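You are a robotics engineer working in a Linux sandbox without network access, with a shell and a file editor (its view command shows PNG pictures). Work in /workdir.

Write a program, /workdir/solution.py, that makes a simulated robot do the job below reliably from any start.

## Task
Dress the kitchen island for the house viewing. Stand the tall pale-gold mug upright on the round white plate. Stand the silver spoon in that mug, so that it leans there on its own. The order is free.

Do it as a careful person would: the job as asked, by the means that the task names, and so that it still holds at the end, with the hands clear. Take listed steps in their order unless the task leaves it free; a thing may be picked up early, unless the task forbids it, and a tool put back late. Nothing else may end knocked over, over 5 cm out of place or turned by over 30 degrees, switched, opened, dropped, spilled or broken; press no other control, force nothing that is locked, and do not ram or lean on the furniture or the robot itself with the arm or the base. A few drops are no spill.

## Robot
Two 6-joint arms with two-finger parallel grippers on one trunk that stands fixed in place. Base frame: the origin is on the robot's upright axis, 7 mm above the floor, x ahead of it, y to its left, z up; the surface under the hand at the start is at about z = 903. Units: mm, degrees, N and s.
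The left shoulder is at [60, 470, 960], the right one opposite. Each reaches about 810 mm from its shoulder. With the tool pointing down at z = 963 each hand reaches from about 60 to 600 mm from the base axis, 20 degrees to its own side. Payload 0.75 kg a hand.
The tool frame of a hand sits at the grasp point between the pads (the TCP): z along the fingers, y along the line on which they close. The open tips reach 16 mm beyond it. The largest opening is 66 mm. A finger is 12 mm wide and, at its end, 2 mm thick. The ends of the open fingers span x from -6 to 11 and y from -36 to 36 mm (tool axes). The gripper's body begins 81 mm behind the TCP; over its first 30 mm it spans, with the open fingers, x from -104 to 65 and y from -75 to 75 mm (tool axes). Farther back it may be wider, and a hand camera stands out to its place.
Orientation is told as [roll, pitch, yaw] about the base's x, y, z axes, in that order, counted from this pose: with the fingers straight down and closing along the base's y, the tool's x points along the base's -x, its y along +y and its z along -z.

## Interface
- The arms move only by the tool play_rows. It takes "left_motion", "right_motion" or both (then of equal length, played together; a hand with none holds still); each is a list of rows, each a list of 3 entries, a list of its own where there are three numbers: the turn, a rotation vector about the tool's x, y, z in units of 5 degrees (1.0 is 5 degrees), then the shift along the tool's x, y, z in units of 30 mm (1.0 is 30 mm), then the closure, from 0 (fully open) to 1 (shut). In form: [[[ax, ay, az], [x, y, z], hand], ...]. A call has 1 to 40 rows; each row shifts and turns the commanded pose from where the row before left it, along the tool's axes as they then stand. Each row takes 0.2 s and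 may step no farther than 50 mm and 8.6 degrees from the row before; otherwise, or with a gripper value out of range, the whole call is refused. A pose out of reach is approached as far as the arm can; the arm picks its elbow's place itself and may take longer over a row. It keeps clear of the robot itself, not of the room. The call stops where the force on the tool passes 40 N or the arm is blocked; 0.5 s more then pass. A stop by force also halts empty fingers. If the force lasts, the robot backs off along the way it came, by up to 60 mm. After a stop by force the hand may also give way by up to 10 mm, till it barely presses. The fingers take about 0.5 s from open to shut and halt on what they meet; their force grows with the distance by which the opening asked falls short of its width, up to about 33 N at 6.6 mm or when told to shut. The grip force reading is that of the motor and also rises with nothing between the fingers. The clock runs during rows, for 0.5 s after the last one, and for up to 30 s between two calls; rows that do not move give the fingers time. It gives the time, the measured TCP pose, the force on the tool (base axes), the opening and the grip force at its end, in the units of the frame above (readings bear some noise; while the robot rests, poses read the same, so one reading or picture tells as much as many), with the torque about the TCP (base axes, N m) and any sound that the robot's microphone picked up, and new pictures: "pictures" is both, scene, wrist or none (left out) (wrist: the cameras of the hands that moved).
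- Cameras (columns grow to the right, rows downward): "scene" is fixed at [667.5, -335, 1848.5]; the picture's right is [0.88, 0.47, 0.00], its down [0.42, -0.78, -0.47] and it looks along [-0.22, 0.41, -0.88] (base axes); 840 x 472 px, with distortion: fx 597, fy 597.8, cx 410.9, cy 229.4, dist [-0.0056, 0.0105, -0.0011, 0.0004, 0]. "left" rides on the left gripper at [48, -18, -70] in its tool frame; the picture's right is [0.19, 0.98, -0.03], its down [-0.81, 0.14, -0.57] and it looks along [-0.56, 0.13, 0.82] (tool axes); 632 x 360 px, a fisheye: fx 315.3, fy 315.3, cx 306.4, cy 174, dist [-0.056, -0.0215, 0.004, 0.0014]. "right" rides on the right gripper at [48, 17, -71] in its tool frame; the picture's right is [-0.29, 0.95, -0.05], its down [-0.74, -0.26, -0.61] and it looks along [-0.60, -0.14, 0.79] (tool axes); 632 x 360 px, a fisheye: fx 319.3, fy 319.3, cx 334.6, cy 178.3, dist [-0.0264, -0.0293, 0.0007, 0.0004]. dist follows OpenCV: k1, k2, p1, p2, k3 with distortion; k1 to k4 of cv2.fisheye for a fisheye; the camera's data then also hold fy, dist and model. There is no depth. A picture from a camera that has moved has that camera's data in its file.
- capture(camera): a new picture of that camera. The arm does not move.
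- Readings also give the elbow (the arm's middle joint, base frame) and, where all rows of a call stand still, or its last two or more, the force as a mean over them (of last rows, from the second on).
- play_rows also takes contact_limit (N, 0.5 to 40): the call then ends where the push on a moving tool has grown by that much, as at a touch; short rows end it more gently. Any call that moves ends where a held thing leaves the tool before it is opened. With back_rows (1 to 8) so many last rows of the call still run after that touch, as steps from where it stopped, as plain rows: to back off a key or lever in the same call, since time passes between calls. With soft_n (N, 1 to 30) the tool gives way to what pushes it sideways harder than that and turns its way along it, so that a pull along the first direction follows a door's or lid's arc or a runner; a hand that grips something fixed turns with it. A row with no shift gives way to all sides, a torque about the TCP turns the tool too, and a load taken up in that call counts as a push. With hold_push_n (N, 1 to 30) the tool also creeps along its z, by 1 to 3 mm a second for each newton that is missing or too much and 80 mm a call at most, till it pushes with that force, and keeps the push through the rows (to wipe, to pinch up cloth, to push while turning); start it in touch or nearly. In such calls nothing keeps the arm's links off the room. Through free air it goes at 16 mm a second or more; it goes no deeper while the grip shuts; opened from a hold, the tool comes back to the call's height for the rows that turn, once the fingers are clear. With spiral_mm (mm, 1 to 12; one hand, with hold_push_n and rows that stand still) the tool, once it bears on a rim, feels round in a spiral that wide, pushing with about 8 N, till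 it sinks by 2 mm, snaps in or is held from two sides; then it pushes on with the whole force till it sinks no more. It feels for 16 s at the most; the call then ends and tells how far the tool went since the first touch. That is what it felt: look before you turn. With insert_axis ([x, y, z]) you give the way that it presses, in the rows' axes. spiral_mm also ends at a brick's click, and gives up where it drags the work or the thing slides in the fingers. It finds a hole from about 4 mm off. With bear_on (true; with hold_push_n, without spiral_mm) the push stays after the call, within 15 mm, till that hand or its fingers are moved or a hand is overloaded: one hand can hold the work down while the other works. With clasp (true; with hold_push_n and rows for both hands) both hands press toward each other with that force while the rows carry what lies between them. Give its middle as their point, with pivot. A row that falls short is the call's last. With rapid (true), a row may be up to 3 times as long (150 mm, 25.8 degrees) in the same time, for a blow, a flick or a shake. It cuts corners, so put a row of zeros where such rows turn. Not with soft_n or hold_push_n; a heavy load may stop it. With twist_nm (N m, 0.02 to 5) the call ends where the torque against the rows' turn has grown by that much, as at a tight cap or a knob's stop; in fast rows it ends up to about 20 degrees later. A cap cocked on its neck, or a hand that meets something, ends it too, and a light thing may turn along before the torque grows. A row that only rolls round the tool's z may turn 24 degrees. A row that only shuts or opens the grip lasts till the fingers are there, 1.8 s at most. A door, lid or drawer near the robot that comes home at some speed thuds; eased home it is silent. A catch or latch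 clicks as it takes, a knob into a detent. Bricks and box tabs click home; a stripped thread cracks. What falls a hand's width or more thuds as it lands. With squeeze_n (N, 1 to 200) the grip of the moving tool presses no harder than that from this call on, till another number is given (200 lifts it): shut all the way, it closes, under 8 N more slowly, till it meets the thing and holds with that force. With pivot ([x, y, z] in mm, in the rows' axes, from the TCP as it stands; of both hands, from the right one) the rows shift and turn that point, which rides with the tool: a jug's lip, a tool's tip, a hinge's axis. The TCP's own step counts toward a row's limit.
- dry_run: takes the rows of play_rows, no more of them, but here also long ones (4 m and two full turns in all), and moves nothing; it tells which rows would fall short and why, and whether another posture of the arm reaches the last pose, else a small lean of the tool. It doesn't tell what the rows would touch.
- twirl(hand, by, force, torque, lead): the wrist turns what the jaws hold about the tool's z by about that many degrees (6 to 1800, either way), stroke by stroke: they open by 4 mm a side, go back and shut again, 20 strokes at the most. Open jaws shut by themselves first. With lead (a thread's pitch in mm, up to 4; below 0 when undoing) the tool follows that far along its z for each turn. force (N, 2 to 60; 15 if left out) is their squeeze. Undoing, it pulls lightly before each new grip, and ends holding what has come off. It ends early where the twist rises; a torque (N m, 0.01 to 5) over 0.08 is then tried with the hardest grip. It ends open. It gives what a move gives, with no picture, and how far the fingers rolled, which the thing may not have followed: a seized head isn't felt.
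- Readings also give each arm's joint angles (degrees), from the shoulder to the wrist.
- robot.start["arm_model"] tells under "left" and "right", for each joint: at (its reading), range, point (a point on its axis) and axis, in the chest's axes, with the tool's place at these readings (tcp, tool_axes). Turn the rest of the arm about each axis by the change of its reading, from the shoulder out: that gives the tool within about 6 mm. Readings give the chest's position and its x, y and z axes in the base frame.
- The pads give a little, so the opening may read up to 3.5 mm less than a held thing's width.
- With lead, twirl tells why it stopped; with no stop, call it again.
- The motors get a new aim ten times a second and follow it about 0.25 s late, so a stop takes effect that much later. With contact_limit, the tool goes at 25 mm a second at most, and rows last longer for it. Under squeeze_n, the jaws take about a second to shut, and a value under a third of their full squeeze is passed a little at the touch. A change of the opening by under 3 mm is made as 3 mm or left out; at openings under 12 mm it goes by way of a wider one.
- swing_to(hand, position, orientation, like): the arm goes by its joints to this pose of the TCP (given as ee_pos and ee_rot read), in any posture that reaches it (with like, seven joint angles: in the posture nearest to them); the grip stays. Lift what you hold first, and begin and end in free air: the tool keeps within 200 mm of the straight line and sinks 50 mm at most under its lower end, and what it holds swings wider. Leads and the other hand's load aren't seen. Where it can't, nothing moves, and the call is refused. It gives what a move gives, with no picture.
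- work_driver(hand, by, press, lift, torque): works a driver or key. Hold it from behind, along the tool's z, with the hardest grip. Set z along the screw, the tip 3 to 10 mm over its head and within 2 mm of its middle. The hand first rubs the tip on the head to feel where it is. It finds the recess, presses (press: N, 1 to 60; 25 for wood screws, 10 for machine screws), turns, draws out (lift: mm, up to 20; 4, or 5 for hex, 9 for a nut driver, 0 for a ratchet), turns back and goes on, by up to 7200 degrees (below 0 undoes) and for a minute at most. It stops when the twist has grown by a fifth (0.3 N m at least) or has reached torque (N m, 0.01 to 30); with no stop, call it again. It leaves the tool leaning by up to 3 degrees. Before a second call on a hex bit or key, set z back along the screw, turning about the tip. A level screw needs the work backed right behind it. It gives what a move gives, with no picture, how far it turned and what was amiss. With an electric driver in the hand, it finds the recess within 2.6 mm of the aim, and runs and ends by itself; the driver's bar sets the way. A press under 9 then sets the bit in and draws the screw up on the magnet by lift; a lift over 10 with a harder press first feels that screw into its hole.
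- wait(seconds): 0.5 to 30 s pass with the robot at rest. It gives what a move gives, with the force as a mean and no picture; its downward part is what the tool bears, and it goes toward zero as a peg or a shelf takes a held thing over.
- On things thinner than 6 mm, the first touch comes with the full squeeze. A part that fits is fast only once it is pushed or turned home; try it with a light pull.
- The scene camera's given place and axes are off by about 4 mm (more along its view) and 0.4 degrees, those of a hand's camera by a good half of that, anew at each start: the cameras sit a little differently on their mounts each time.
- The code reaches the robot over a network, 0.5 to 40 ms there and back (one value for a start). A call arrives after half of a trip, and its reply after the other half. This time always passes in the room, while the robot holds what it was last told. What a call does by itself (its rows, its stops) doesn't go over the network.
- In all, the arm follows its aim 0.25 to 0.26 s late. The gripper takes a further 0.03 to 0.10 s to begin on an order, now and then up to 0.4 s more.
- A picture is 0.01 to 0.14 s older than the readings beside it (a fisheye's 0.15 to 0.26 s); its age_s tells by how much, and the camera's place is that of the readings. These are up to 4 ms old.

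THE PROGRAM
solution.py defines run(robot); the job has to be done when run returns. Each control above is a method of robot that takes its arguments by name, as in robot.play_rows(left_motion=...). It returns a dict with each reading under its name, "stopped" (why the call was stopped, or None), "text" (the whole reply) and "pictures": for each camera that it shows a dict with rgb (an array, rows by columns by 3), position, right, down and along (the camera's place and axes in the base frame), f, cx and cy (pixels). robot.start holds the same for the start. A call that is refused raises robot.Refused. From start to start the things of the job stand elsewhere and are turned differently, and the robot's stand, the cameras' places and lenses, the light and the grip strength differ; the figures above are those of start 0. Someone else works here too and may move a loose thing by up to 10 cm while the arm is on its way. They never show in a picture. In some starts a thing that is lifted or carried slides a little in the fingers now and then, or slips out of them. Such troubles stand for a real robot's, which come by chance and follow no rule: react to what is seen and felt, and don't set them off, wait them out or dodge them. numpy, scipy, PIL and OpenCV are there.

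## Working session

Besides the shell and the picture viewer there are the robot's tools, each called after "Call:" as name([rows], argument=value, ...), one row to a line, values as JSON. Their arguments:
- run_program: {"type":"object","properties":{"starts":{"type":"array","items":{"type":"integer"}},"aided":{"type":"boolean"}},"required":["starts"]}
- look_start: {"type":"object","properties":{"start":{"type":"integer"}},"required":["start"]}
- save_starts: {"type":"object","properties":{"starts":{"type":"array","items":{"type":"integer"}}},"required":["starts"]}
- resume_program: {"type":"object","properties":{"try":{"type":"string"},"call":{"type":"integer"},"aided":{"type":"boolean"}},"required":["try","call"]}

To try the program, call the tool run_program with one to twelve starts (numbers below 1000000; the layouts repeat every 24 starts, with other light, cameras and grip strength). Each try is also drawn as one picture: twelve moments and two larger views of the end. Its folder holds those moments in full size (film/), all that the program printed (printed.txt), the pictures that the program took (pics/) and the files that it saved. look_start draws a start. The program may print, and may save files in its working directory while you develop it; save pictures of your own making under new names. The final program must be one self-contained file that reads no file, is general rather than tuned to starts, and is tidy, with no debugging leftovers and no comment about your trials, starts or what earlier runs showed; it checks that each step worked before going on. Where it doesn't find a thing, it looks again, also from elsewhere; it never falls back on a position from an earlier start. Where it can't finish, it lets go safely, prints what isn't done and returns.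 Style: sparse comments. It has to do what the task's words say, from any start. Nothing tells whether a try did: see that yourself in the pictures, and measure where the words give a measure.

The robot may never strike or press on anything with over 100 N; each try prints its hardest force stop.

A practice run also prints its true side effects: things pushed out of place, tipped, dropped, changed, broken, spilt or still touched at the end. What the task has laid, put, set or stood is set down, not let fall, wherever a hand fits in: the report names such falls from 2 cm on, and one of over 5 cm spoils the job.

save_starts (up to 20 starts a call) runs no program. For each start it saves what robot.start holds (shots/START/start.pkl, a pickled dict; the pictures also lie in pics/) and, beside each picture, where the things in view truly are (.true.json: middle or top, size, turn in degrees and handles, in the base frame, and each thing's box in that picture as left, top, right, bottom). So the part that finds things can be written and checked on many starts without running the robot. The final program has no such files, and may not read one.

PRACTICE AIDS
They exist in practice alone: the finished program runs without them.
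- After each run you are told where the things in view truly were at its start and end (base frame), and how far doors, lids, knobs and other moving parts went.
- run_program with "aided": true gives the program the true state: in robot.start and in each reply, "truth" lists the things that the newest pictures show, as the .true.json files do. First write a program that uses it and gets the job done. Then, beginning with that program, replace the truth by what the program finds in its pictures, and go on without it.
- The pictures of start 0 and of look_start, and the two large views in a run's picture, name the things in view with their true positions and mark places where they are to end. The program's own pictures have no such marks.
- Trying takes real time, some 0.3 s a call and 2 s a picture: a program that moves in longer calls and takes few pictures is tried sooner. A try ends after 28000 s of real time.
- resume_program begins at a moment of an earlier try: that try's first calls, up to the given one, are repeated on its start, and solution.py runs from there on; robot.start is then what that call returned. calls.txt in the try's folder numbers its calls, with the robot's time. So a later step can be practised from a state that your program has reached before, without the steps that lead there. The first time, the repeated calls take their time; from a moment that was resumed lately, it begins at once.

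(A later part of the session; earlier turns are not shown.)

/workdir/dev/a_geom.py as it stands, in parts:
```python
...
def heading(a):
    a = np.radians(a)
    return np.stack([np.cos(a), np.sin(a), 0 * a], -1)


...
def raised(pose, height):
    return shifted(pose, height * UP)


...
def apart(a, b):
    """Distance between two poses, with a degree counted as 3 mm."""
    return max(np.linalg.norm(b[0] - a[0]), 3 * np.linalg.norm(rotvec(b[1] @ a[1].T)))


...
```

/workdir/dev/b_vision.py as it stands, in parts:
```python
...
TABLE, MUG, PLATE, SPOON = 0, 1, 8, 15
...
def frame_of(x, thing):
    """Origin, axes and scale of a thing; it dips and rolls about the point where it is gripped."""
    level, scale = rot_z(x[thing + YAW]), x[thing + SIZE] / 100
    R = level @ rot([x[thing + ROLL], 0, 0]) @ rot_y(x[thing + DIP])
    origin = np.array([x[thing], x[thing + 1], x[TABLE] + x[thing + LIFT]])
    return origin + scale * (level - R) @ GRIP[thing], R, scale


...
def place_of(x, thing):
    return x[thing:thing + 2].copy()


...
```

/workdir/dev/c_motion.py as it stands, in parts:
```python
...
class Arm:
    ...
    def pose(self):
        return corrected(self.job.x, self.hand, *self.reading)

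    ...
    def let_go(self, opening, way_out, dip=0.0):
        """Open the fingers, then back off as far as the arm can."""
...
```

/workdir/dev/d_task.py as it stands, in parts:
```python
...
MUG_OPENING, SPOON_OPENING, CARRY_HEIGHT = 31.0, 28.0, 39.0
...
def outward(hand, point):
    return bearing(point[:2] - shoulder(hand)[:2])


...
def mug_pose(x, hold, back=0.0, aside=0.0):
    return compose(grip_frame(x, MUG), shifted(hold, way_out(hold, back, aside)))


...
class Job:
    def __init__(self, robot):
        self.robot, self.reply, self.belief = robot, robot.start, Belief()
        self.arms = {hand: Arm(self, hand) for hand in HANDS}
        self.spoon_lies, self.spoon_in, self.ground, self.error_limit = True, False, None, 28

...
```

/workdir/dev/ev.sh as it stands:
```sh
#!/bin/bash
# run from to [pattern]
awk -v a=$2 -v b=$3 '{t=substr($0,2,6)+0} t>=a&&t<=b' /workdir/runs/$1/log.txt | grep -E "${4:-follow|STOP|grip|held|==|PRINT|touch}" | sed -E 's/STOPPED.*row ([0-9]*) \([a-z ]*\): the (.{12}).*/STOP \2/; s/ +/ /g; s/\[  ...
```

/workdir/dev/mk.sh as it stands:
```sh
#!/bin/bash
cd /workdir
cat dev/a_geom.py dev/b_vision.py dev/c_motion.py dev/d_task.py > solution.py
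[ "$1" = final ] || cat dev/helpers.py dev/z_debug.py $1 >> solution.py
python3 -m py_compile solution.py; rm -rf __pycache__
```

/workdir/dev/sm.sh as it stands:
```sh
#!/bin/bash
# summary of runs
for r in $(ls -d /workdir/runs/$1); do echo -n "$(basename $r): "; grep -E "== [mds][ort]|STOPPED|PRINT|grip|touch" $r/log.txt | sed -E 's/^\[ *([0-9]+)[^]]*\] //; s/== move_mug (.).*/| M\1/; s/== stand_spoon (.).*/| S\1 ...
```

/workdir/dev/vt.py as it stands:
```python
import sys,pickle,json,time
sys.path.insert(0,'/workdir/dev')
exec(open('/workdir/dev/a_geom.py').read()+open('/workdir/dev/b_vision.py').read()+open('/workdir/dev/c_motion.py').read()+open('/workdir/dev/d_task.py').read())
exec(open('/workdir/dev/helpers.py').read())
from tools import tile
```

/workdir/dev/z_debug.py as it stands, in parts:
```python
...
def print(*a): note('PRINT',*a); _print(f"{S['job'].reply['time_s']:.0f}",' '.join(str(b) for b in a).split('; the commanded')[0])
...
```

```bash
cd /workdir && dev/ev.sh 046_start116 115 205 | cut -c1-190; echo; X='s/ mug\[[^]]*\]//; s/ L \[[^]]*\]//' dev/ev.sh 046_start112 405 450 | cut -c1-230
```

```text
[122 #27] l [187 213 1255] miss [-2 -1 -3] [1 -0 -0] F [2 -2 -2] w 65 q [-80 -26 86 23 88 -31] L [8 10 -2 -10.]
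[124 #29] r [344 49 1013] miss [-0 -1 -2] [-0 0 -0] F [-4 -18 1] w 65 q [81 36 74 -83 70 109] L [1 3 2 -11.]
[128 #31] r [382 67 1013] miss [-0 0 -0] [-0 0 0] F [-6 -19 0] w 65 q [77 41 65 -83 67 105] L [-0 3 3 -8.]
[129 #33] grip right 31 30 0 mug[439 13 993] y94 t0 z918
[132 #34] r [405 69 1013] miss [0 0 0] [0 -0 -0] F [-6 -18 0] w 30 q [75 42 62 -83 65 103] L [2 4 2 -12.] mug[439 13 993] y94 t0 z918
[135 #36] r [427 71 1013] miss [-0 -0 -0] [0 0 0] F [-7 -21 1] w 30 q [72 44 59 -82 62 101] L [-1 3 3 -7.] mug[439 13 993] y94 t0 z918
[137 #37] grip right 0 9 33 mug[439 14 993] y94 t0 z918
[142 #38] r [427 71 1058] miss [1 1 -7] [0 0 -0] F [2 3 -12] w 9 q [72 43 53 -78 63 93] L [3 10 1 -11.] mug[439 16 1027] y93 t3 z949
[145 #39] r [490 59 1053] miss [-0 -1 3] [0 -0 -0] F [-0 1 -5] w 9 q [65 42 53 -78 53 90] L [3 10 -1 -16.] mug[503 2 1033] y96 t3 z954
[148 #40] r [547 38 1053] miss [0 0 0] [0 0 0] F [3 6 -0] w 9 q [58 42 55 -78 41 88] L [2 9 -1 -16.] mug[566 -16 1030] y101 t4 z950
[152 #41] r [598 9 1052] miss [0 -0 -3] [-0 0 -0] F [-1 -0 -3] w 9 q [50 41 56 -78 31 86] L [3 10 0 -15.] mug[621 -45 1026] y105 t3 z947
[155 #42] r [643 -26 1052] miss [-1 -0 -0] [-0 0 -0] F [0 2 -6] w 9 q [43 41 57 -79 20 84] L [2 9 0 -13.] mug[668 -79 1028] y108 t3 z949
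[155 #44] held mug [678 -94 108 99 37 -2 -0] true [673 -96 108 98 949 3 0] hold [2 12 6] [0 2 1]
[159 #45] r [637 -25 1053] miss [2 1 -12] [-0 0 0] F [23 23 -12] w 9 q [43 41 58 -78 19 81] L [4 21 0 -16.] mug[667 -76 1020] y110 t1 z943
3x[159 #46] STOP force on the
[166 #50] held mug [675 -91 105 99 9 1 2] true [670 -94 111 98 926 3 0] hold [0 19 5] [0 0 5]
3x[166 #51] STOP force on the
[175 #55] held mug [674 -91 101 99 6 1 2] true [670 -94 113 98 922 3 0] hold [-1 28 4] [0 0 7]
3x[175 #56] STOP force on the
[184 #60] held mug [674 -93 100 99 10 0 1] true [669 -95 115 98 927 2 0] hold [-2 31 3] [0 0 2]
[187 #61] r [631 -29 1024] miss [-3 0 -6] [-1 0 0] F [6 5 -3] w 9 q [42 38 67 -97 12 97] L [3 21 1 -7.] mug[661 -78 1000] y116 t1 z923
[189 #62] r [631 -29 1020] miss [-3 1 0] [-0 -0 0] F [-5 -2 0] w 9 q [42 38 67 -102 12 102] L [3 21 1 -7.] mug[662 -76 1004] y116 t1 z927
[190 #63] r [631 -29 1016] miss [-3 2 6] [-0 -0 0] F [1 2 0] w 9 q [42 38 67 -106 12 106] L [3 21 1 -7.] mug[663 -75 1006] y116 t1 z929
[191 #64] r [631 -29 1012] miss [-2 1 8] [-0 -0 0] F [1 0 2] w 9 q [42 38 67 -108 12 108] L [3 21 1 -7.] mug[663 -76 1005] y116 t2 z928
[191 #64] touch None 2.4
[194 #65] grip right 31 30 0 mug[664 -73 1000] y116 t0 z924
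[199 #66] r [532 -80 1022] miss [-0 0 12] [-0 -1 0] F [13 10 -3] w 30 q [45 18 100 -137 22 139] L [-6 -8 -1 -9.] mug[664 -73 1000] y116 t0 z924
[199 #66] == survey

[431 #137] r [468 -73 1129] miss [-0 1 -2] [-1 -0 0] F [-16 -18 -14] w 65 q [45 27 43 -3 80 3]
```

```bash
cd /workdir && for r in 112 107; do grep -B9 -A1 "grip right 32" runs/046_start$r/log.txt | tail -11 | grep -v view | sed -E 's/ L \[[^]]*\]//; s/ +/ /g; s/\[ /[/g; s/([0-9])\.[0-9]*([] ])/\1\2/g' | cut -c1-220; done
```

```text
[344 #120] sight left 0.52
[344 #120] held spoon [475 -72 -156 98 299 118 1] true [610 25 59 97 1098 113 0 ] hold [-18 -0 -2] [0 -0 -1 ] point [620 -11 1098] centre [580 -26 1185] target [616 -7] tab 911.3
[347 #121] follow right 2 [560 -32 1236] miss [-1 -0 1] [0 -0 0] F [-14 -16 -8] w 9 q [47 23 57 -57 26 70] mug[612 10 1002] y88 t0 z925 spoon[575 -27 1196] y64 t113 z1101
[349 #122] follow right 8 [570 -27 1197] miss [-0 0 1 ] [-0 -0 0] F [-12 -14 -5 ] w 9 q [47 26 57 -52 27 65] mug[612 10 1002] y88 t0 z925 spoon[583 -23 1155] y70 t108 z1058
[352 #123] follow right 8 [581 -22 1157] miss [1 -1 1] [-0 -0 -0] F [-15 -16 -6] w 9 q [46 29 56 -46 28 61] mug[612 10 1002] y88 t0 z925 spoon[592 -21 1114] y77 t105 z1016
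[356 #124] follow right 9 [592 -17 1117 ] miss [2 -1 -0] [0 -0 -0] F [-17 -21 -7 ] w 9 q [45 33 54 -41 29 57] mug[611 12 1002] y88 t1 z923 spoon[602 -17 1070] y86 t101 z971
[356 #125] fit mug 0 NO [617 -5 87 102 6 0 0 ] tab 911 err [6 1 -0 2] hand [2 -7 -2 0 2 -0]
[361 #126] follow right 12 [603 -12 1088] miss [0 -0 0] [-0 -0 0] F [-4 -3 1] w 9 q [44 38 48 -32 34 48] mug[608 14 1002] y83 t0 z925 spoon[607 -11 1043] y101 t98 z944
[364 #127] grip right 32 32 0 mug[610 9 1005] y83 t4 z923 spoon[621 -20 1027] y114 t90 z928
[372 #128] follow right 17 [558 -33 1164] miss [-0 -0 6] [0 -0 0] F [19 20 7] w 32 q [46 26 53 -31 39 46] mug[605 14 1002] y87 t0 z925 spoon[619 -12 1026] y122 t87 z926
[502 #165] follow right 2 [655 -130 1223] miss [-0 1 1 ] [0 -0 0] F [-4 -1 -0] w 9 q [35 30 44 -39 34 39] mug[674 -119 985] y112 t0 z912 spoon[672 -142 1167] y20 t100 z1075
[507 #166] follow right 8 [661 -128 1184] miss [-0 0 -4] [-0 0 -0 ] F [-5 -3 0] w 8 q [35 31 50 -42 32 43] mug[674 -119 985] y112 t0 z912 spoon[676 -143 1122] y15 t97 z1029
[509 #167] follow right 1 [661 -128 1184] miss [0 0 -0 ] [-0 0 -0 ] F [-18 -14 -7] w 8 q [35 31 49 -41 32 42] mug[674 -119 985] y112 t0 z912 spoon[677 -143 1126] y19 t97 z1033
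[513 #168] follow right 8 [667 -127 1144] miss [0 -0 4] [0 -0 0 ] F [0 0 4] w 8 q [34 32 53 -44 29 47] mug[674 -119 985] y112 t0 z912 spoon[682 -143 1091] y21 t96 z998
[514 #169] follow right 1 [667 -127 1144] miss [0 -0 -2] [-0 0 -0 ] F [-9 -7 -1] w 8 q [34 33 53 -43 30 46] mug[674 -119 985] y112 t0 z912 spoon[682 -143 1084] y21 t95 z991
[517 #170] follow right 8 [673 -125 1104] miss [-1 0 2] [-0 -0 0] F [1 2 5] w 8 q [34 34 56 -45 28 49] mug[674 -119 985] y112 t0 z912 spoon[685 -142 1049] y21 t93 z956
[517 #171] fit mug 0 NO [673 -136 110 92 6 0 0 ] tab 904 err [-7 -0 -1 -1] hand [-0 -0 -8 -1 3 -0]
[521 #172] follow right 17 [679 -124 1063] miss [-1 0 12] [0 -1 0] F [-12 -9 4] w 1 q [34 37 56 -46 27 51] mug[674 -119 985] y112 t0 z912 spoon[690 -143 1017] y-101 t96 z924
[523 #173] grip right 32 31 0 mug[674 -124 987] y112 t3 z910 spoon[684 -153 1011] y0 t91 z918
[531 #174] follow right 17 [628 -134 1148] miss [-1 1 0] [-0 -0 0] F [3 2 -7 ] w 32 q [36 24 63 -43 32 47] mug[673 -120 985] y114 t0 z912 spoon[669 -155 1009] y7 t91 z915
```

```bash
cd /workdir && python3 - <<'E'
import sys; sys.path.insert(0,'dev'); from ed import sub
sub('d',
('''            end = mug_pose(goal, hold)
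            if apart(arm.pose, raised(end, arm.pose[0][2] - end[0][2])) < 10:
                break
        if np.linalg.norm(place_of(self.x, MUG) - place_of(goal, MUG)) > 25:
''','''            # Drawing back strains a stretched arm, so a place a little too far out will do.
            miss = place_of(self.x, MUG) - place_of(goal, MUG) - 4 * heading(outward(arm.hand, arm.pose[0]))[:2]
            if np.linalg.norm(miss) < 11 and mug_tilt(self.x) < 7:
                break
        if np.linalg.norm(miss) > 22:
'''),
("arm.let_go(SPOON_OPENING + 4, 50","arm.let_go(SPOON_OPENING - 5, 50"))
sub('b',('''def fallen(x):
    return frame_of(x, MUG)[1][2, 2] < 0.7
''','''def mug_tilt(x):
    return np.degrees(np.arccos(min(frame_of(x, MUG)[1][2, 2], 1)))


def fallen(x):
    return mug_tilt(x) > 45
'''))
E
dev/mk.sh; dev/ev.sh 046_start113 150 215 . | grep -E "fit|view|PRINT|==" | cut -c1-200; dev/ev.sh 045_start106 20 125 . | grep -E "fit mug|view|PRINT|==" | cut -c1-200
```

```text
[159 #49] == move_mug right (array([-0 , 7.2, 6]), array([[-0 , 1 , 0],
[178 #54] view 12 right expect mug[463 108 992] y137 t0 z917
[185 #56] PRINT Setback: the mug is not where it was
[185 #56] == survey
[204 #61] view 13 scene survey mug[463 108 992] y137 t0 z917
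[204 #61] fit plate 0.98 OK [705 -117 0 92 0 0 0] tab 914 err [1 -1 0 0] hand 
[204 #61] fit mug 0.75 OK [477 96 136 98 0 0 0] tab 914 err [1 1 -0 0] hand 
[213 #63] view 14 left look_into_mug mug[463 108 992] y137 t0 z917
[213 #63] fit mug 0.84 OK [477 96 136 98 0 0 0] tab 914 err [1 1 -0 0] hand [0 -1 0 -1 -2 -0]
[213 #63] fit plate 0.83 OK [706 -117 0 93 0 0 0] tab 914 err [2 -1 0 0] hand [1 -2 1 -0 -1 -0]
[213 #63] fit spoon 0.74 OK [531 -242 94 97 0 -0 -0] tab 915 err [-0 4 0 1] hand 
[37 #10] view 2 left expect mug[557 149 983] y85 t0 z913
[44 #12] PRINT Setback: the mug is not where it was
[44 #12] == survey
[62 #16] view 3 scene survey mug[557 149 983] y85 t0 z913
[62 #16] fit mug 0.78 OK [550 126 85 89 0 0 0] tab 907 err [-5 -5 0 -0] hand 
[69 #18] view 4 left look_into_mug mug[557 149 983] y85 t0 z913
[69 #18] fit mug 0.81 OK [550 126 77 89 0 0 0] tab 907 err [-5 -5 -7 -0] hand [-1 -7 -0 -1 -3 -2]
[69 #18] == move_mug left [493 86 127 89 0]
[89 #21] view 5 left expect mug[557 149 983] y85 t0 z913
[89 #21] fit mug 0.76 OK [552 127 81 89 0 0 0] tab 911 err [-3 -5 -3 -0] hand [-20 -21 -7 -2 1 -7]
[93 #23] view 6 left expect mug[557 149 983] y85 t0 z913
[99 #25] PRINT Setback: the mug is not where it was
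[99 #25] == survey
[116 #28] view 7 scene survey mug[557 149 983] y85 t0 z913
[116 #28] fit mug 0.78 OK [551 126 85 89 0 0 0] tab 911 err [-4 -6 0 -0] hand 
[123 #30] view 8 left look_into_mug mug[557 149 983] y85 t0 z913
[123 #30] fit mug 0.83 OK [550 126 78 89 0 0 0] tab 910 err [-4 -6 -6 -0] hand [-0 -7 2 -1 -3 -2]
[123 #30] == move_mug left [493 86 127 89 0]
```

```bash
cd /workdir && sed -i 's/True, False, None, 28/True, False, None, 34/' dev/d_task.py && dev/mk.sh
```

```text
(no output)
```

Call:
run_program(starts=[117,118,119,99,96,97,103,110], aided=true)

```text
start 117: the program ran to its end; ended at 388 s after 135 calls; force stops 0; side effects: none; picture: runs/047_start117/film.png
truly, at the start (base frame, mm): latte mug middle [480.0, 67.0, 978.0], turned 92.0 degrees; side plate top [662.0, -140.0, 910.0], turned -171.0 degrees; spoon middle [494.0, -320.0, 913.0], turned 92.0 degrees; gold mug top [480.0, 50.0, 911.0], turned 92.0 degrees; side plate middle [662.0, -140.0, 914.0], turned -171.0 degrees
truly, at the end (base frame, mm): latte mug middle [658.0, -119.0, 984.0], turned 103.0 degrees; side plate top [662.0, -140.0, 910.0], turned -171.0 degrees; spoon middle [677.0, -127.0, 1007.0], turned -166.0 degrees; gold mug top [662.0, -135.0, 917.0], turned 103.0 degrees
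truly, parts that move: middle island unit drawer slides from 0 (shut) to 475 (open) mm: 0 at the start, 0 to 0 on the way, 0 at the end; near island unit drawer slides from 0 (shut) to 475 (open) mm: 0 at the start, 0 to 0 on the way, 0 at the end
388 Done.
t 388.5 calls 135 views 33

start 118: the program ran to its end; ended at 396 s after 102 calls; force stops 0; side effects: none; picture: runs/047_start118/film.png
truly, at the start (base frame, mm): latte mug middle [525.0, 250.0, 978.0], turned 94.0 degrees; side plate top [534.0, 78.0, 911.0], turned 3.0 degrees; spoon middle [555.0, -135.0, 914.0], turned 94.0 degrees; side plate middle [534.0, 78.0, 915.0], turned 3.0 degrees; middle island unit drawer middle [548.0, 60.0, 782.0], slid to 0.0 (shut 0.0, open 475.0)
truly, at the end (base frame, mm): latte mug middle [533.0, 92.0, 985.0], turned 94.0 degrees; side plate top [534.0, 78.0, 911.0], turned 3.0 degrees; spoon middle [532.0, 95.0, 1008.0], turned -67.0 degrees
truly, parts that move: middle island unit drawer slides from 0 (shut) to 475 (open) mm: 0 at the start, 0 to 0 on the way, 0 at the end; far island unit drawer slides from 0 (shut) to 475 (open) mm: 0 at the start, 0 to 0 on the way, 0 at the end
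396 Done.
t 395.6 calls 102 views 21

start 119: the program ran to its end; ended at 326 s after 97 calls; force stops 0; side effects: none; picture: runs/047_start119/film.png
truly, at the start (base frame, mm): latte mug middle [539.0, 168.0, 979.0], turned 97.0 degrees; side plate top [578.0, -5.0, 912.0], turned 6.0 degrees; spoon middle [583.0, -216.0, 915.0], turned 97.0 degrees; gold mug top [541.0, 151.0, 913.0], turned 97.0 degrees; side plate middle [578.0, -5.0, 915.0], turned 6.0 degrees; near island unit drawer middle [505.0, 530.0, 783.0], slid to 0.0 (shut 0.0, open 475.0); middle island unit drawer middle [568.0, -22.0, 783.0], slid to 0.0 (shut 0.0, open 475.0)
truly, at the end (base frame, mm): latte mug middle [572.0, 13.0, 985.0], turned 90.0 degrees; side plate top [578.0, -5.0, 912.0], turned 6.0 degrees; spoon middle [592.0, -4.0, 1008.0], turned -179.0 degrees; gold mug top [572.0, -4.0, 919.0], turned 90.0 degrees
truly, parts that move: near island unit drawer slides from 0 (shut) to 475 (open) mm: 0 at the start, 0 to 0 on the way, 0 at the end; middle island unit drawer slides from 0 (shut) to 475 (open) mm: 0 at the start, 0 to 0 on the way, 0 at the end
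326 Done.
t 326.5 calls 97 views 22

start 99: the program ran to its end; ended at 258 s after 92 calls; force stops 0; side effects: none; picture: runs/047_start99/film.png
truly, at the start (base frame, mm): latte mug middle [469.0, 123.0, 987.0], turned 89.0 degrees; side plate top [543.0, -58.0, 916.0], turned 179.0 degrees; spoon middle [464.0, -265.0, 919.0], turned 89.0 degrees; gold mug top [469.0, 105.0, 917.0], turned 89.0 degrees; side plate middle [543.0, -58.0, 920.0], turned 179.0 degrees
truly, at the end (base frame, mm): latte mug middle [550.0, -27.0, 993.0], turned 74.0 degrees; side plate top [543.0, -58.0, 916.0], turned 179.0 degrees; spoon middle [564.0, -39.0, 1018.0], turned -166.0 degrees; gold mug top [545.0, -43.0, 923.0], turned 74.0 degrees
258 Done.
t 257.7 calls 92 views 22

start 96: the program ran to its end; ended at 426 s after 138 calls; force stops 0; side effects: none; picture: runs/047_start96/film.png
truly, at the start (base frame, mm): latte mug middle [504.0, 277.0, 981.0], turned 91.0 degrees; side plate top [704.0, 94.0, 909.0], turned -82.0 degrees; spoon middle [507.0, -110.0, 912.0], turned 91.0 degrees
truly, at the end (base frame, mm): latte mug middle [701.0, 121.0, 988.0], turned 86.0 degrees; spoon middle [679.0, 89.0, 1012.0], turned 33.0 degrees; gold mug top [700.0, 103.0, 916.0], turned 86.0 degrees
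truly, parts that move: middle island unit drawer slides from 0 (shut) to 475 (open) mm: 0 at the start, 0 to 0 on the way, 0 at the end; near island unit drawer slides from 0 (shut) to 475 (open) mm: 0 at the start, 0 to 0 on the way, 0 at the end
426 Done.
t 426.3 calls 138 views 32

start 97: the program ran to its end; ended at 562 s after 182 calls; force stops 0; side effects: none; picture: runs/047_start97/film.png
truly, at the start (base frame, mm): latte mug middle [509.0, 205.0, 975.0], turned 92.0 degrees; side plate top [678.0, 77.0, 911.0], turned -95.0 degrees; spoon middle [521.0, -181.0, 913.0], turned 92.0 degrees; gold mug top [509.0, 189.0, 911.0], turned 92.0 degrees; side plate middle [678.0, 77.0, 914.0], turned -95.0 degrees
truly, at the end (base frame, mm): latte mug middle [669.0, 98.0, 981.0], turned 82.0 degrees; side plate top [678.0, 77.0, 911.0], turned -95.0 degrees; spoon middle [644.0, 75.0, 1004.0], turned 22.0 degrees; gold mug top [667.0, 83.0, 917.0], turned 82.0 degrees
truly, parts that move: middle island unit drawer slides from 0 (shut) to 475 (open) mm: 0 at the start, 0 to 0 on the way, 0 at the end
63 Setback: the mug is not where it was
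562 Done.
t 561.6 calls 182 views 45

start 103: the program ran to its end; ended at 892 s after 249 calls; force stops 0; side effects: none; picture: runs/047_start103/film.png
truly, at the start (base frame, mm): latte mug middle [490.0, 200.0, 986.0], turned 93.0 degrees; side plate top [660.0, 70.0, 914.0], turned 95.0 degrees; spoon middle [513.0, -187.0, 916.0], turned 93.0 degrees; side plate middle [660.0, 70.0, 918.0], turned 95.0 degrees
truly, at the end (base frame, mm): latte mug middle [661.0, 91.0, 993.0], turned 86.0 degrees; side plate top [660.0, 70.0, 914.0], turned 95.0 degrees; spoon middle [677.0, 56.0, 1019.0], turned 119.0 degrees; gold mug top [659.0, 73.0, 921.0], turned 86.0 degrees
truly, parts that move: middle island unit drawer slides from 0 (shut) to 475 (open) mm: 0 at the start, 0 to 0 on the way, 0 at the end
525 Setback: the right hand does not get to its place
892 Done.
t 892.1 calls 249 views 54

start 110: the program ran to its end; ended at 329 s after 97 calls; force stops 0; side effects: none; picture: runs/047_start110/film.png
truly, at the start (base frame, mm): latte mug middle [494.0, 173.0, 985.0], turned 89.0 degrees; side plate top [643.0, -38.0, 915.0], turned 180.0 degrees; spoon middle [488.0, -214.0, 918.0], turned 89.0 degrees; gold mug top [493.0, 156.0, 917.0], turned 89.0 degrees; side plate middle [643.0, -38.0, 919.0], turned 180.0 degrees
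truly, at the end (base frame, mm): latte mug middle [641.0, -20.0, 991.0], turned 72.0 degrees; side plate top [643.0, -38.0, 915.0], turned 180.0 degrees; spoon middle [657.0, -35.0, 1016.0], turned 175.0 degrees; gold mug top [636.0, -37.0, 922.0], turned 72.0 degrees
329 Done.
t 328.9 calls 97 views 22
```

```bash
cd /workdir && dev/sm.sh '047*'; grep -E "==|PRINT" runs/047_start103/log.txt | grep -v survey | cut -c1-60;  X='s/ mug\[[^]]*\] y[-0-9]* t[0-9]* z[0-9]*//' dev/ev.sh 047_start103 215 526 "follow|grip|held|PRINT|touch|sight " | grep -v view | cut -c1-210
```

```text
047_start103: | Ml t0 w10.6 h1 t0 | Sr h10 w10.6 t0 | Ml t0 w10.3 h-1 t0 | D15r t0 <the right hand does not get to its place> | D15l h4 w9.8 t0 | Sl h5 w10.3 t0 <Done.> 
047_start110: | Ml t0 w9.9 h-0 t0 | Sr h-2 w9.2 t0 <Done.> 
047_start117: | Ml t0 w9.8 h2 t0 | Mr t0 w9.6 h-3 t0 | Sr h1 w9.2 t0 <Done.> 
047_start118: | Ml t0 w9.8 h0 t0 | Sr h1 w8.6 t0 <Done.> 
047_start119: | Ml t0 w9.7 h1 t0 | Sr h0 w8.6 t1 <Done.> 
047_start96: | Ml t0 w10.2 h-6 t0 | Sr h4 w9.8 t0 | Ml t0 w10.2 h-3 t0 <Done.> 
047_start97: | Ml t85 <the mug moved> | Ml t85 w6.5 h-0 t0 | Ml t0 w9.4 h1 t0 | Sr h8 w8.6 t0 | Ml t0 w9.4 h-0 t0 <Done.> 
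047_start99: | Ml t0 w10.2 h-2 t0 | Sr h10 w9.6 t0 <Done.> 
[  36.6 #9] == move_mug left (array([-0. ,  7.2,  6.2]), arr
[ 136.6 #46] == stand_spoon right
[ 345.0 #106] == move_mug left (array([-0. ,  7.2,  6.2]), a
[ 468.6 #147] == drag 15 right (array([5.2, 5.3, 7.4]), arra
[ 525.0 #159] PRINT Setback: the right hand does not get to 
[ 584.3 #169] == drag 15 left (array([ 2. ,  1. , 10.2]), ar
[ 680.3 #194] == stand_spoon left
[ 892.1 #249] PRINT Done.
[216 #73] r [448 103 1230] miss [-1 0 0] [-0 0 0] F [-6 -15 -2] w 10 q [62 30 50 -65 25 75] L [-6 -5 5 3.] spoon[460 120 1184] y61 t112 z1086
[216 #75] sight scene 0.4
[216 #75] sight left 0.45
[216 #75] held spoon [369 35 -139 101 291 123 6] true [491 176 61 100 1086 112 0] hold [-26 1 -18] [3 -5 -5]
[221 #76] r [439 98 1235] miss [-0 0 0] [0 -0 -0] F [9 21 1] w 10 q [62 28 53 -66 25 82] L [-5 -5 5 3.] spoon[450 117 1190] y72 t112 z1092
[221 #78] sight scene 0.38
[221 #78] sight left 0.43
[221 #78] held spoon [370 26 -140 101 288 127 9] true [470 178 72 100 1092 112 0] hold [-36 -4 -22] [5 -3 -7]
[225 #79] r [439 98 1245] miss [-0 0 -0] [0 0 -0] F [-8 -21 -7] w 10 q [63 29 50 -63 26 79] L [-3 -4 5 2.] spoon[450 119 1198] y72 t112 z1101
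[230 #80] r [447 89 1245] miss [-0 0 2] [0 -0 0] F [10 18 5] w 10 q [55 25 53 -4 16 30] L [-3 -3 3 0.] spoon[446 111 1206] y102 t108 z1110
[230 #82] sight scene 0.09
[230 #82] sight left 0.65
[230 #82] held spoon [396 8 -125 101 314 112 0] true [432 174 102 100 1110 108 0] hold [-27 -5 -4] [0 10 -0]
[237 #83] r [425 95 1228] miss [1 -1 -1] [-0 0 -0] F [2 0 4] w 10 q [64 25 63 -98 25 125] L [-4 -4 4 1.] spoon[437 121 1184] y80 t115 z1092
[238 #84] r [425 95 1228] miss [0 -0 0] [-0 -0 -0] F [-4 -10 -0] w 10 q [64 25 63 -99 25 125] L [-3 -4 4 -1.] spoon[437 123 1186] y79 t116 z1094
[241 #85] r [435 103 1189] miss [-0 -0 -0] [0 0 -0] F [-10 -18 -3] w 10 q [63 28 63 -94 25 122] L [-4 -4 5 0.] spoon[442 128 1144] y84 t111 z1050
[243 #86] r [445 111 1150] miss [0 0 -0] [-0 -0 0] F [-10 -17 -1] w 10 q [62 31 62 -87 23 116] L [-3 -3 4 -1.] spoon[446 136 1104] y98 t103 z1007
[246 #87] r [455 120 1109] miss [-0 0 0] [0 0 -0] F [-9 -18 -0] w 10 q [62 35 60 -79 23 110] L [-2 -3 3 -4.] spoon[450 140 1064] y112 t95 z966
[259 #90] r [470 131 1080] miss [-2 1 4] [0 -0 0] F [-12 -24 -3] w 10 q [61 44 41 -40 31 71] L [-5 -5 4 -3.] spoon[445 138 1060] y178 t56 z975
[262 #91] grip right 23 23 0 spoon[425 125 1002] y168 t74 z901
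[272 #93] r [429 99 1153] miss [-3 -2 15] [1 -1 0] F [12 22 4] w 23 q [63 29 52 -42 33 73] L [-10 -7 9 -2.] spoon[483 76 916] y145 t4 z906
[280 #94] l [270 690 1150.] miss [-0 2 3] [0 -1 -0] F [-6 -8 -11] w 65 q [50 -14 88 -5 95 24] L [0 13 -2 -8.]
[301 #97] r [270 -690 1150.] miss [1 -4 -9] [2 -0 1] F [9 -8 7] w 65 q [-50 -13 89 6 95 -25] L [-5 3 17 1.]
[308 #99] l [342 222 1113] miss [-4 4 12] [-0 -1 -0] F [3 -2 7] w 65 q [-43 -17 101 4 64 -7] L [-7 -2 -4 -9.]
[319 #101] l [270 690 1150.] miss [4 2 -3] [-0 -0 -0] F [-5 -8 -10] w 65 q [49 -13 88 -5 95 23] L [0 1 -3 -7.]
[330 #103] r [362 25 1084] miss [-11 4 -0] [-0 -0 1] F [-6 -12 -4] w 65 q [60 18 69 -4 53 5] L [-6 3 18 2.]
[345 #106] r [270 -690 1150.] miss [0 -3 0] [0 -1 0] F [9 -9 7] w 65 q [-50 -14 88 6 95 -24] L [-6 4 17 2.]
[356 #108] l [341 188 1005] miss [2 4 -8] [2 0 0] F [-1 2 3] w 65 q [-71 2 126 80 65 -120] L [12 7 -1 -5.]
[363 #109] r [441 -63 1089] miss [-9 3 -3] [-0 0 0] F [-10 -12 -5] w 65 q [49 13 75 -6 52 9] L [-7 3 20 7.]
[366 #111] l [396 201 1004] miss [0 2 1] [0 -0 0] F [-8 10 -0] w 65 q [-60 1 123 81 56 -121] L [11 7 0 -3.]
[368 #113] l [434 218 1004] miss [-1 -0 0] [-0 0 0] F [-9 10 -1] w 65 q [-52 2 121 82 50 -119] L [10 6 0 -3.]
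[370 #115] grip left 31 30 0 spoon[483 76 916] y145 t4 z906
[372 #116] l [457 219 1004] miss [0 0 1] [0 -0 0] F [-11 9 0] w 30 q [-48 3 119 85 46 -119] L [9 5 0 -3.] spoon[483 76 916] y145 t4 z906
[374 #118] l [479 221 1004] miss [0 0 -0] [0 0 -0] F [-11 8 0] w 30 q [-45 6 116 85 43 -117] L [10 6 0 -4.] spoon[483 76 916] y145 t4 z906
[376 #119] grip left 0 10 22 spoon[483 76 916] y145 t4 z906
[379 #120] l [479 221 1049] miss [-0 -3 -10] [1 1 -0] F [1 0 -15] w 10 q [-46 3 111 76 44 -104] L [15 16 0 -3.] spoon[483 76 916] y145 t4 z906
[380 #121] l [479 221 1049] miss [-0 0 0] [0 -0 -0] F [2 -2 -12] w 10 q [-45 2 112 77 44 -105] L [15 15 1 -1.] spoon[483 76 916] y145 t4 z906
[383 #122] l [538 187 1044] miss [-0 3 1] [-0 -0 0] F [-14 11 -7] w 10 q [-42 12 98 72 40 -98] L [11 13 3 4.] spoon[483 76 916] y145 t4 z906
[386 #123] l [598 162 1044] miss [-0 -0 -0] [0 0 0] F [-17 14 -6] w 10 q [-39 23 81 65 37 -86] L [13 15 1 0.] spoon[483 76 916] y145 t4 z906
[389 #124] l [657 148 1043] miss [-1 1 -0] [0 0 -0] F [-21 12 -6] w 10 q [-35 33 66 58 32 -74] L [10 13 4 6.] spoon[483 76 916] y145 t4 z906
[389 #126] sight scene 0.92
[389 #126] sight right 0.84
[389 #126] held mug [657 73 85 104 33 -2 1] true [658 74 87 103 935 3 0] hold [-1 7 11] [-0 2 -1]
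[392 #127] l [657 149 1039] miss [-0 -1 -3] [0 0 -0] F [19 -14 -4] w 10 q [-35 33 68 62 30 -81] L [10 13 5 6.] spoon[483 76 916] y145 t4 z906
[394 #128] l [657 149 1035] miss [0 0 -2] [-0 0 0] F [3 -3 -4] w 10 q [-34 33 69 62 30 -82] L [10 13 5 6.] spoon[483 76 916] y145 t4 z906
[395 #129] l [657 149 1031] miss [0 0 -0] [-0 -0 0] F [3 -3 1] w 10 q [-34 33 69 64 30 -83] L [10 13 5 6.] spoon[483 76 916] y145 t4 z906
[397 #130] l [657 149 1027] miss [0 0 -0] [-0 0 0] F [3 -3 3] w 10 q [-34 33 70 65 29 -84] L [10 13 5 6.] spoon[483 76 916] y145 t4 z906
[398 #131] l [657 149 1023] miss [0 0 -0] [-0 0 0] F [3 -3 2] w 10 q [-34 33 70 66 29 -85] L [10 13 5 6.] spoon[483 76 916] y145 t4 z906
[399 #132] l [657 149 1019] miss [0 0 -0] [-0 0 0] F [4 -4 3] w 10 q [-34 33 70 67 29 -87] L [10 13 5 6.] spoon[483 76 916] y145 t4 z906
[401 #133] l [657 149 1015] miss [0 0 0] [-0 -0 0] F [-0 -0 2] w 10 q [-34 34 71 68 28 -88] L [10 13 5 6.] spoon[483 76 916] y145 t4 z906
[402 #134] l [657 149 1011] miss [0 0 4] [-0 -0 0] F [4 -4 3] w 10 q [-34 34 71 69 28 -89] L [10 13 5 6.] spoon[483 76 916] y145 t4 z906
[403 #135] l [657 149 1007] miss [1 1 8] [-0 -0 0] F [5 -3 4] w 10 q [-34 34 71 70 28 -90] L [10 13 5 6.] spoon[483 76 916] y145 t4 z906
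[403 #135] touch None -1.8
[405 #136] grip left 31 31 0 spoon[483 76 916] y145 t4 z906
[410 #137] l [548 160 1011] miss [0 -1 -0] [0 0 -0] F [15 -11 -3] w 31 q [-42 17 99 88 32 -115] L [10 7 -1 -4.] spoon[483 76 916] y145 t4 z906
[418 #138] l [270 690 1150.] miss [1 -1 7] [0 -1 0] F [1 0 -9] w 66 q [48 -14 87 -4 96 22] L [7 1 -5 -12.]
[425 #139] r [270 -690 1150.] miss [1 -5 3] [-0 -1 0] F [9 -9 7] w 65 q [-50 -14 87 5 95 -24] L [-6 6 13 3.]
[445 #143] l [507 141 1120] miss [-3 -1 -0] [0 -0 -0] F [4 -4 8] w 66 q [-37 20 54 2 74 -4] L [3 -1 0 -3.]
[468 #147] l [270 690 1150.] miss [0 0 -0] [-0 -1 0] F [9 9 8] w 66 q [49 -14 89 -5 95 23] L [2 -4 4 -1.]
[490 #150] r [464 28 1012] miss [-11 6 0] [-0 -0 0] F [-8 -12 -1] w 65 q [57 37 51 -20 58 -74] L [-8 5 15 8.]
[505 #153] r [497 48 957] miss [-7 -5 -26] [-3 2 0] F [-9 -13 -0] w 27 q [54 56 29 -17 65 -81] L [-2 8 13 4.] spoon[483 76 916] y145 t4 z906
[508 #154] r [497 48 957] miss [-4 -4 -0] [-1 0 0] F [-3 -4 -7] w 27 q [54 54 29 -18 64 -81] L [-9 -7 13 3.] spoon[483 76 916] y145 t4 z906
[511 #155] r [497 48 957] miss [-2 -6 -26] [-2 1 -0] F [-12 -17 -1] w 27 q [54 56 29 -18 64 -81] L [-2 -7 12 -2.] spoon[483 76 916] y145 t4 z906
[514 #156] r [497 48 957] miss [-2 -6 -18] [-2 1 -0] F [-0 -2 -7] w 27 q [54 56 28 -18 64 -81] L [1 -2 6 -16.] spoon[483 76 916] y145 t4 z906
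[515 #157] grip right 28 27 0 spoon[483 76 916] y145 t4 z906
[525 #159] r [470 30 1040] miss [-18 -29 -112] [-14 9 0] F [19 27 2] w 27 q [55 53 31 -17 81 -85] L [-6 -15 13 -1.] spoon[483 76 916] y145 t4 z906
[525 #159] PRINT Setback: the right hand does not get to its place
```

```bash
cd /workdir && dev/ev.sh 047_start103 200 263 "view|fit|point" | cut -c1-200; awk '{t=substr($0,2,6)+0} t>=200&&t<=263' runs/047_start103/log.txt | grep -o "point.*"; cat dev/crop.py
```

```text
[209 #70] view 15 scene sight mug[493 161 986] y93 t0 z907
[209 #71] view 16 left sight mug[493 161 986] y93 t0 z907
[209 #71] fit mug 0.88 OK [491 142 91 104 0 0 0] tab 899 err [-2 0 -1 1] hand 
[209 #71] fit mug 0.82 OK [490 141 91 104 0 0 0] tab 899 err [-3 -0 -2 1] hand [2 6 0 5 -3 -2]
[209 #71] held spoon [365 40 -139 101 292 122 7] true [508 165 44 100 1081 117 0] hold [-19 2 -10] [3 -4 -5]
[216 #74] view 17 scene sight mug[493 161 986] y93 t0 z907
[216 #75] view 18 left sight mug[493 161 986] y93 t0 z907
[216 #75] fit mug 0 OK [491 142 91 104 0 0 0] tab 899 err [-2 0 -1 1] hand 
[216 #75] fit mug 0.83 OK [490 142 90 104 0 0 0] tab 899 err [-3 0 -2 1] hand [1 4 0 5 -3 -1]
[216 #75] held spoon [369 35 -139 101 291 123 6] true [491 176 61 100 1086 112 0] hold [-26 1 -18] [3 -5 -5]
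[221 #77] view 19 scene sight mug[493 161 986] y93 t0 z907
[221 #78] view 20 left sight mug[493 161 986] y93 t0 z907
[221 #78] fit mug 0.93 OK [491 143 90 104 0 0 0] tab 898 err [-2 1 -2 1] hand 
[221 #78] fit mug 0.83 OK [490 142 90 105 0 0 0] tab 898 err [-3 0 -2 1] hand [0 3 0 5 -4 -1]
[221 #78] held spoon [370 26 -140 101 288 127 9] true [470 178 72 100 1092 112 0] hold [-36 -4 -22] [5 -3 -7]
[230 #81] view 21 scene sight mug[493 161 986] y93 t0 z907
[230 #82] view 22 left sight mug[493 161 986] y93 t0 z907
[230 #82] fit mug 0.94 OK [491 143 90 105 0 0 0] tab 897 err [-2 1 -2 1] hand 
[230 #82] fit mug 0.83 OK [490 143 90 105 0 0 0] tab 897 err [-3 1 -2 1] hand [-0 5 -0 5 -4 -1]
[230 #82] held spoon [396 8 -125 101 314 112 0] true [432 174 102 100 1110 108 0] hold [-27 -5 -4] [0 10 -0]
[246 #88] view 23 right dip_spoon mug[493 161 986] y93 t0 z907
[246 #88] fit mug 0.58 OK [491 143 90 104 0 0 0] tab 898 err [-3 1 -2 1] hand [-3 -1 -6 -0 0 0]
point [ 504.5  138.3 1082.7] centre [ 459.7  114.9 1168.5] target [490.4 141.9] tab 899.5
point [ 508.   137.  1080.7] centre [ 463.4  111.3 1166.3] target [490.4 142.6] tab 898.6
point [ 520.2  127.1 1081.7] centre [ 468.4  101.5 1163.7] target [490.5 143.5] tab 897.5
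point [ 483.5  128.2 1091.2] centre [ 462.8  101.3 1185.5] target [490.6 143.2] tab 898.3
from vt import *
r=sys.argv[1]; V=pickle.load(open(f'/workdir/runs/{r}/views.pkl','rb')); ims=[]
for i in eval(sys.argv[2]):
    w=V[i]; v=View(w['name'],w['pic'],w['arms'],w['x']); th,x=w['fits'][-1][:2]
    uv=v.trace(x,th)[1]; c=uv.mean(0); h=max(np.ptp(uv,axis=0).max()*.7,45); S=200/h
    im=draw(v,x,(th,),S=S); im=cv2.getRectSubPix(im,(400,400),tuple(float(a) for a in c*S)); cv2.putText(im,f"{i} {w['fits'][-1][2]:.2f}",(5,390),0,.7,(0,255,255),2); ims.append(im)
cv2.imwrite('/tmp/o.png',tile(ims,4))
```

```bash
cd /workdir && python3 dev/crop.py 047_start103 "range(15,23)"; awk '{t=substr($0,2,6)+0} t>=175&&t<=210' runs/047_start103/log.txt | grep -E "grip|touch|follow" | tail -6 | sed -E 's/ L \[[^]]*\]//; s/ mug\[[^]]*\] y[-0-9]* t[0-9]* z[0-9]*//; s/ +/ /g; s/\[ /[/g' | cut -c1-200
```

```text
[180.4 #61] grip right 0 10.6 22.4 spoon[514 -187 916] y94 t0 z907
[182.6 #62] follow right 7 [516.8 -233.5 942.5] miss [-2.8 0.9 6.5] [0.5 -0.8 0. ] F [3.1 1.6 -7.5] w 10.6 q [18 27 76 24 71 99] spoon[511 -186 939] y94 t1 z929
[191.0 #63] follow right 36 [508. -228.8 1084.3] miss [3.1 1.4 2.5] [0.7 -0.6 -0.5] F [11.5 10.7 -1.7] w 10.6 q [36 0 114 -100 23 111] spoon[520 -231 1029] y14 t97 z929
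[197.5 #64] follow right 29 [455.1 -3.7 1216.2] miss [-0.5 -0.6 -0.6] [-0.4 -0.5 -0.2] F [-9.8 -10.7 -2.8] w 10.6 q [54 10 86 -119 18 120] spoon[476 5 1165] y36 t116 z1071
[200.0 #67] follow right 2 [454.5 -4.2 1224.2] miss [-0.8 -0.1 3.6] [0.6 -0.3 0.1] F [0.1 3. -6.6] w 10.3 q [54 10 85 -115 17 116] spoon[475 6 1179] y37 t117 z1085
[209.9 #69] follow right 19 [442.2 105.1 1224.2] miss [-0. 1.4 -2.2] [-0.7 -0.1 0.5] F [-9. -19.3 -3.9] w 10.3 q [62 29 56 -88 23 90] spoon[462 120 1175] y44 t117 z1081
```

View /tmp/o.png

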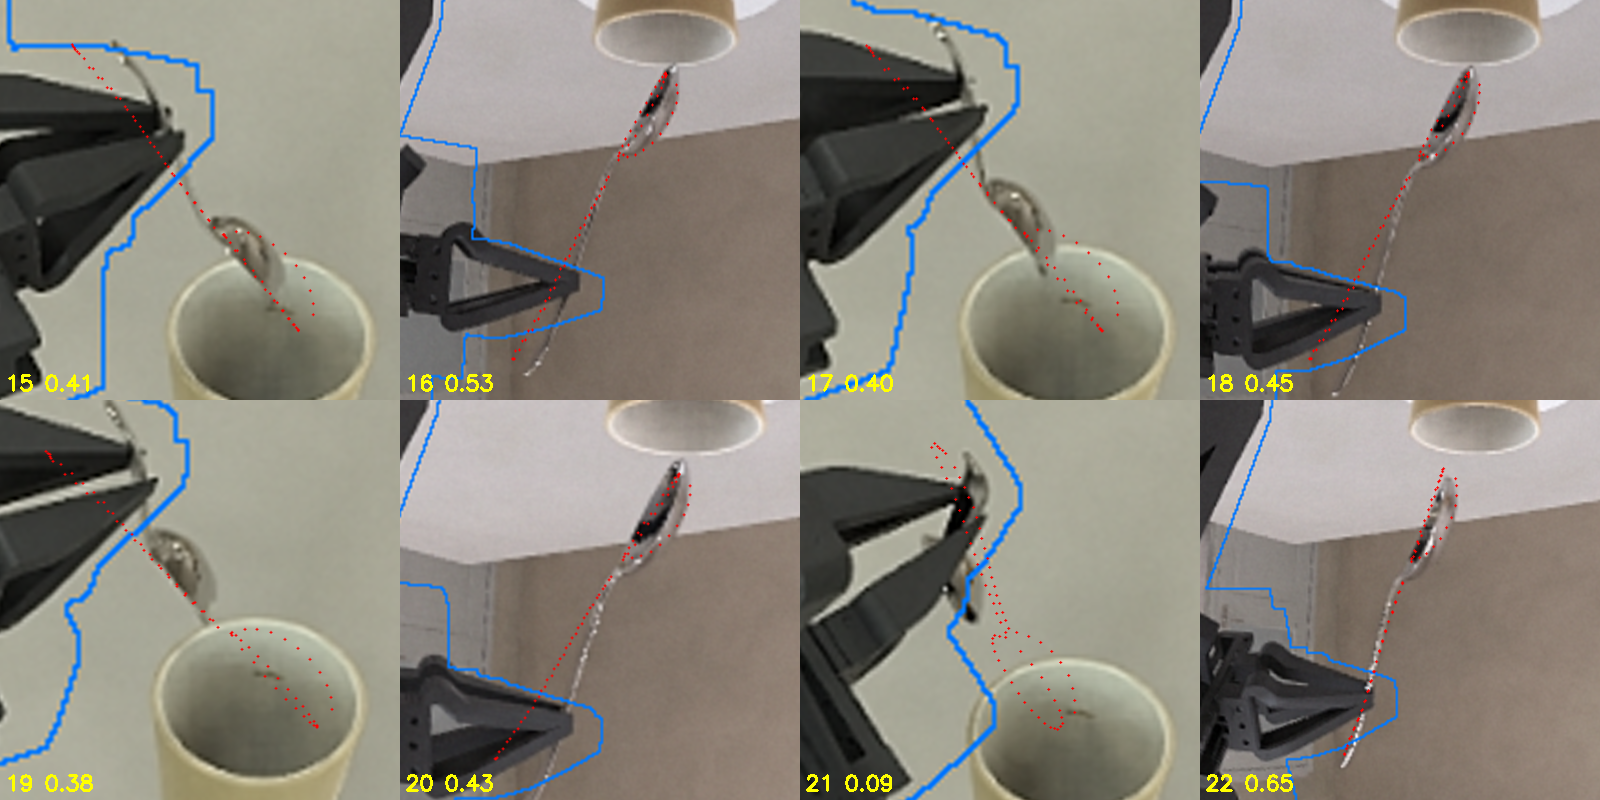

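```bash
cd /workdir && cat dev/t17.py dev/helpers.py; python3 - <<'E'
import pickle
V=pickle.load(open('runs/047_start103/views.pkl','rb'))
T=V[16]['truth']; print([t for t in (T['things'] if isinstance(T,dict) else T) if t['name']=='spoon'])
E
ls -d runs/0[34]* | wc -l; du -sh runs
```

```text
from vt import *
import glob,re
class FA:
    parked=False
    def __init__(s,j,h): s.job=j; s.hand=h
    pose=Arm.pose
class FJ(Job):
    def __init__(s): s.arms={h:FA(s,h) for h in HANDS}
    def view(s,c): w=s.q[c]; return View(w['name'],w['pic'],w['arms'],s.x)
def one(f):
    V=pickle.load(open(f,'rb')); out=[]; hold=None; j=FJ()
    for i,w in enumerate(V):
        if w['by'] not in('sight','<listcomp>'): hold=None; continue
        if w['name']!='scene' or w['fits'][-1][0]!=SPOON or not len(w['truth']): continue
        j.q={'scene':w}; two=V[i+1]['by']==w['by'] and V[i+1]['name']!='scene'
        if two: j.q[V[i+1]['name']]=V[i+1]
        j.belief=Belief(w['x'],w['cov'])
        for h in HANDS: a=j.arms[h]; a.reading=w['arms'][h][:2]; a.width=w['arms'][h][2]; a.parked=not two
        arm=min(j.arms.values(),key=lambda a:a.width); look=hold is not None
        if not look: hold=pinch_pose(0,180,112)
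        twists = (90, -90) if arm.width < 4 and not look else (0,)
        holds = [compose((0, rot([twist, 0, 0]) @ rot_y(-droop)), hold) for droop in (0, 18, 36) for twist in twists]
        try: hold=j.sight(arm,SPOON,holds,MUG)
        except Setback: continue
        T=w['truth']; T=T['things'] if isinstance(T,dict) else T; t=[t for t in T if t['name']=='spoon']; m=true_thing(T,MUG)
        if not t or m is None: continue
        t=t[0]; e=to_world(j.x,SPOON,[-65,0,10])-t['centre']-np.r_[j.x[1:3]-m[:2],j.x[0]+j.x[MUG+LIFT]-m[4]]
        out.append((f[5:-10],i,*e,np.degrees(np.arccos(frame_of(j.x,SPOON)[1][2,2]))-t['tilt']))
    return out
def report(tag):
    from multiprocessing import Pool
    R=sum(Pool(2).map(one,sorted(sum([glob.glob(f'runs/{r}/views.pkl') for r in sys.argv[1:]],[])),1),[])
    E=np.array([r[2:] for r in R]); M=np.c_[np.hypot(E[:,0],E[:,1]),abs(E[:,2:])]
    print(tag,len(R),'mean',E.mean(0),'p50',np.percentile(M,50,0),'p90',np.percentile(M,90,0),'max',M.max(0))
    print([(R[k][0],R[k][1],np.int_(E[k]).tolist()) for k in np.argsort(-M[:,0]-M[:,2])[:4]])
if __name__=='__main__': report('')
np.set_printoptions(precision=1,suppress=True,linewidth=200)
def arms_of(r): return {h:(np.array(r[h+'_ee_pos']),Rotation.from_euler('xyz',r[h+'_ee_rot'],degrees=True).as_matrix()@TOOL_DOWN,r[h+'_width']) for h in HANDS}
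def draw(v,x,things,S=1,im=None,col=(0,0,255)):
    if im is None:
        im=v.lens['rgb'][:,:,::-1].copy()
        e=cv2.morphologyEx(v.free,cv2.MORPH_GRADIENT,np.ones((2,2)))>0; im[e]=(255,120,0)
        im=cv2.resize(im,None,fx=S,fy=S,interpolation=cv2.INTER_CUBIC)
    for t in things:
        for u in v.trace(x,t)[1]: cv2.circle(im,tuple(int(a) for a in np.clip((u+.5)*S,-9999,9999)),1,col,-1)
    return im
def true_thing(T,th):
    if isinstance(T,dict): T=T['things']
    c=[t for t in T if t['name']=={MUG:'latte mug',PLATE:'side plate',SPOON:'spoon'}[th]]
    if not c: return None
    m=c[0]
    if th==MUG: return np.r_[(np.array(m['centre'])-heading(m['yaw'])*(m['size'][0]-m['size'][1])/2)[:2],m['yaw'],m['size'][2]/1.54,m['foot_top_z'][0],m['tilt'],0]
    if th==PLATE: return np.r_[m.get('top',m.get('centre'))[:2],0,m['size'][0]*(100.3/118 if 'top' in m else .496),0,0,0]
    return np.r_[(np.array(m['centre'])+heading(m['yaw'])*m['size'][0]*65/200)[:2],m['yaw'],m['size'][0]/2,m['foot_top_z'][0],m['tilt'],0]
def truth(T):
    a=[true_thing(T,t) for t in (MUG,PLATE,SPOON)]; z=a[0][4]
    for t in a: t[4:]=0
    return np.r_[z,np.concatenate(a)]
[{'name': 'spoon', 'centre': [462.0, 120.0, 1175.0], 'size': [200.0, 42.0, 19.0], 'yaw': 44.0, 'tilt': 117, 'foot_top_z': [1081.0, 1269.0], 'handles': [[453.0, 112.0, 1200.0]]}]
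55
3.9G	runs
```

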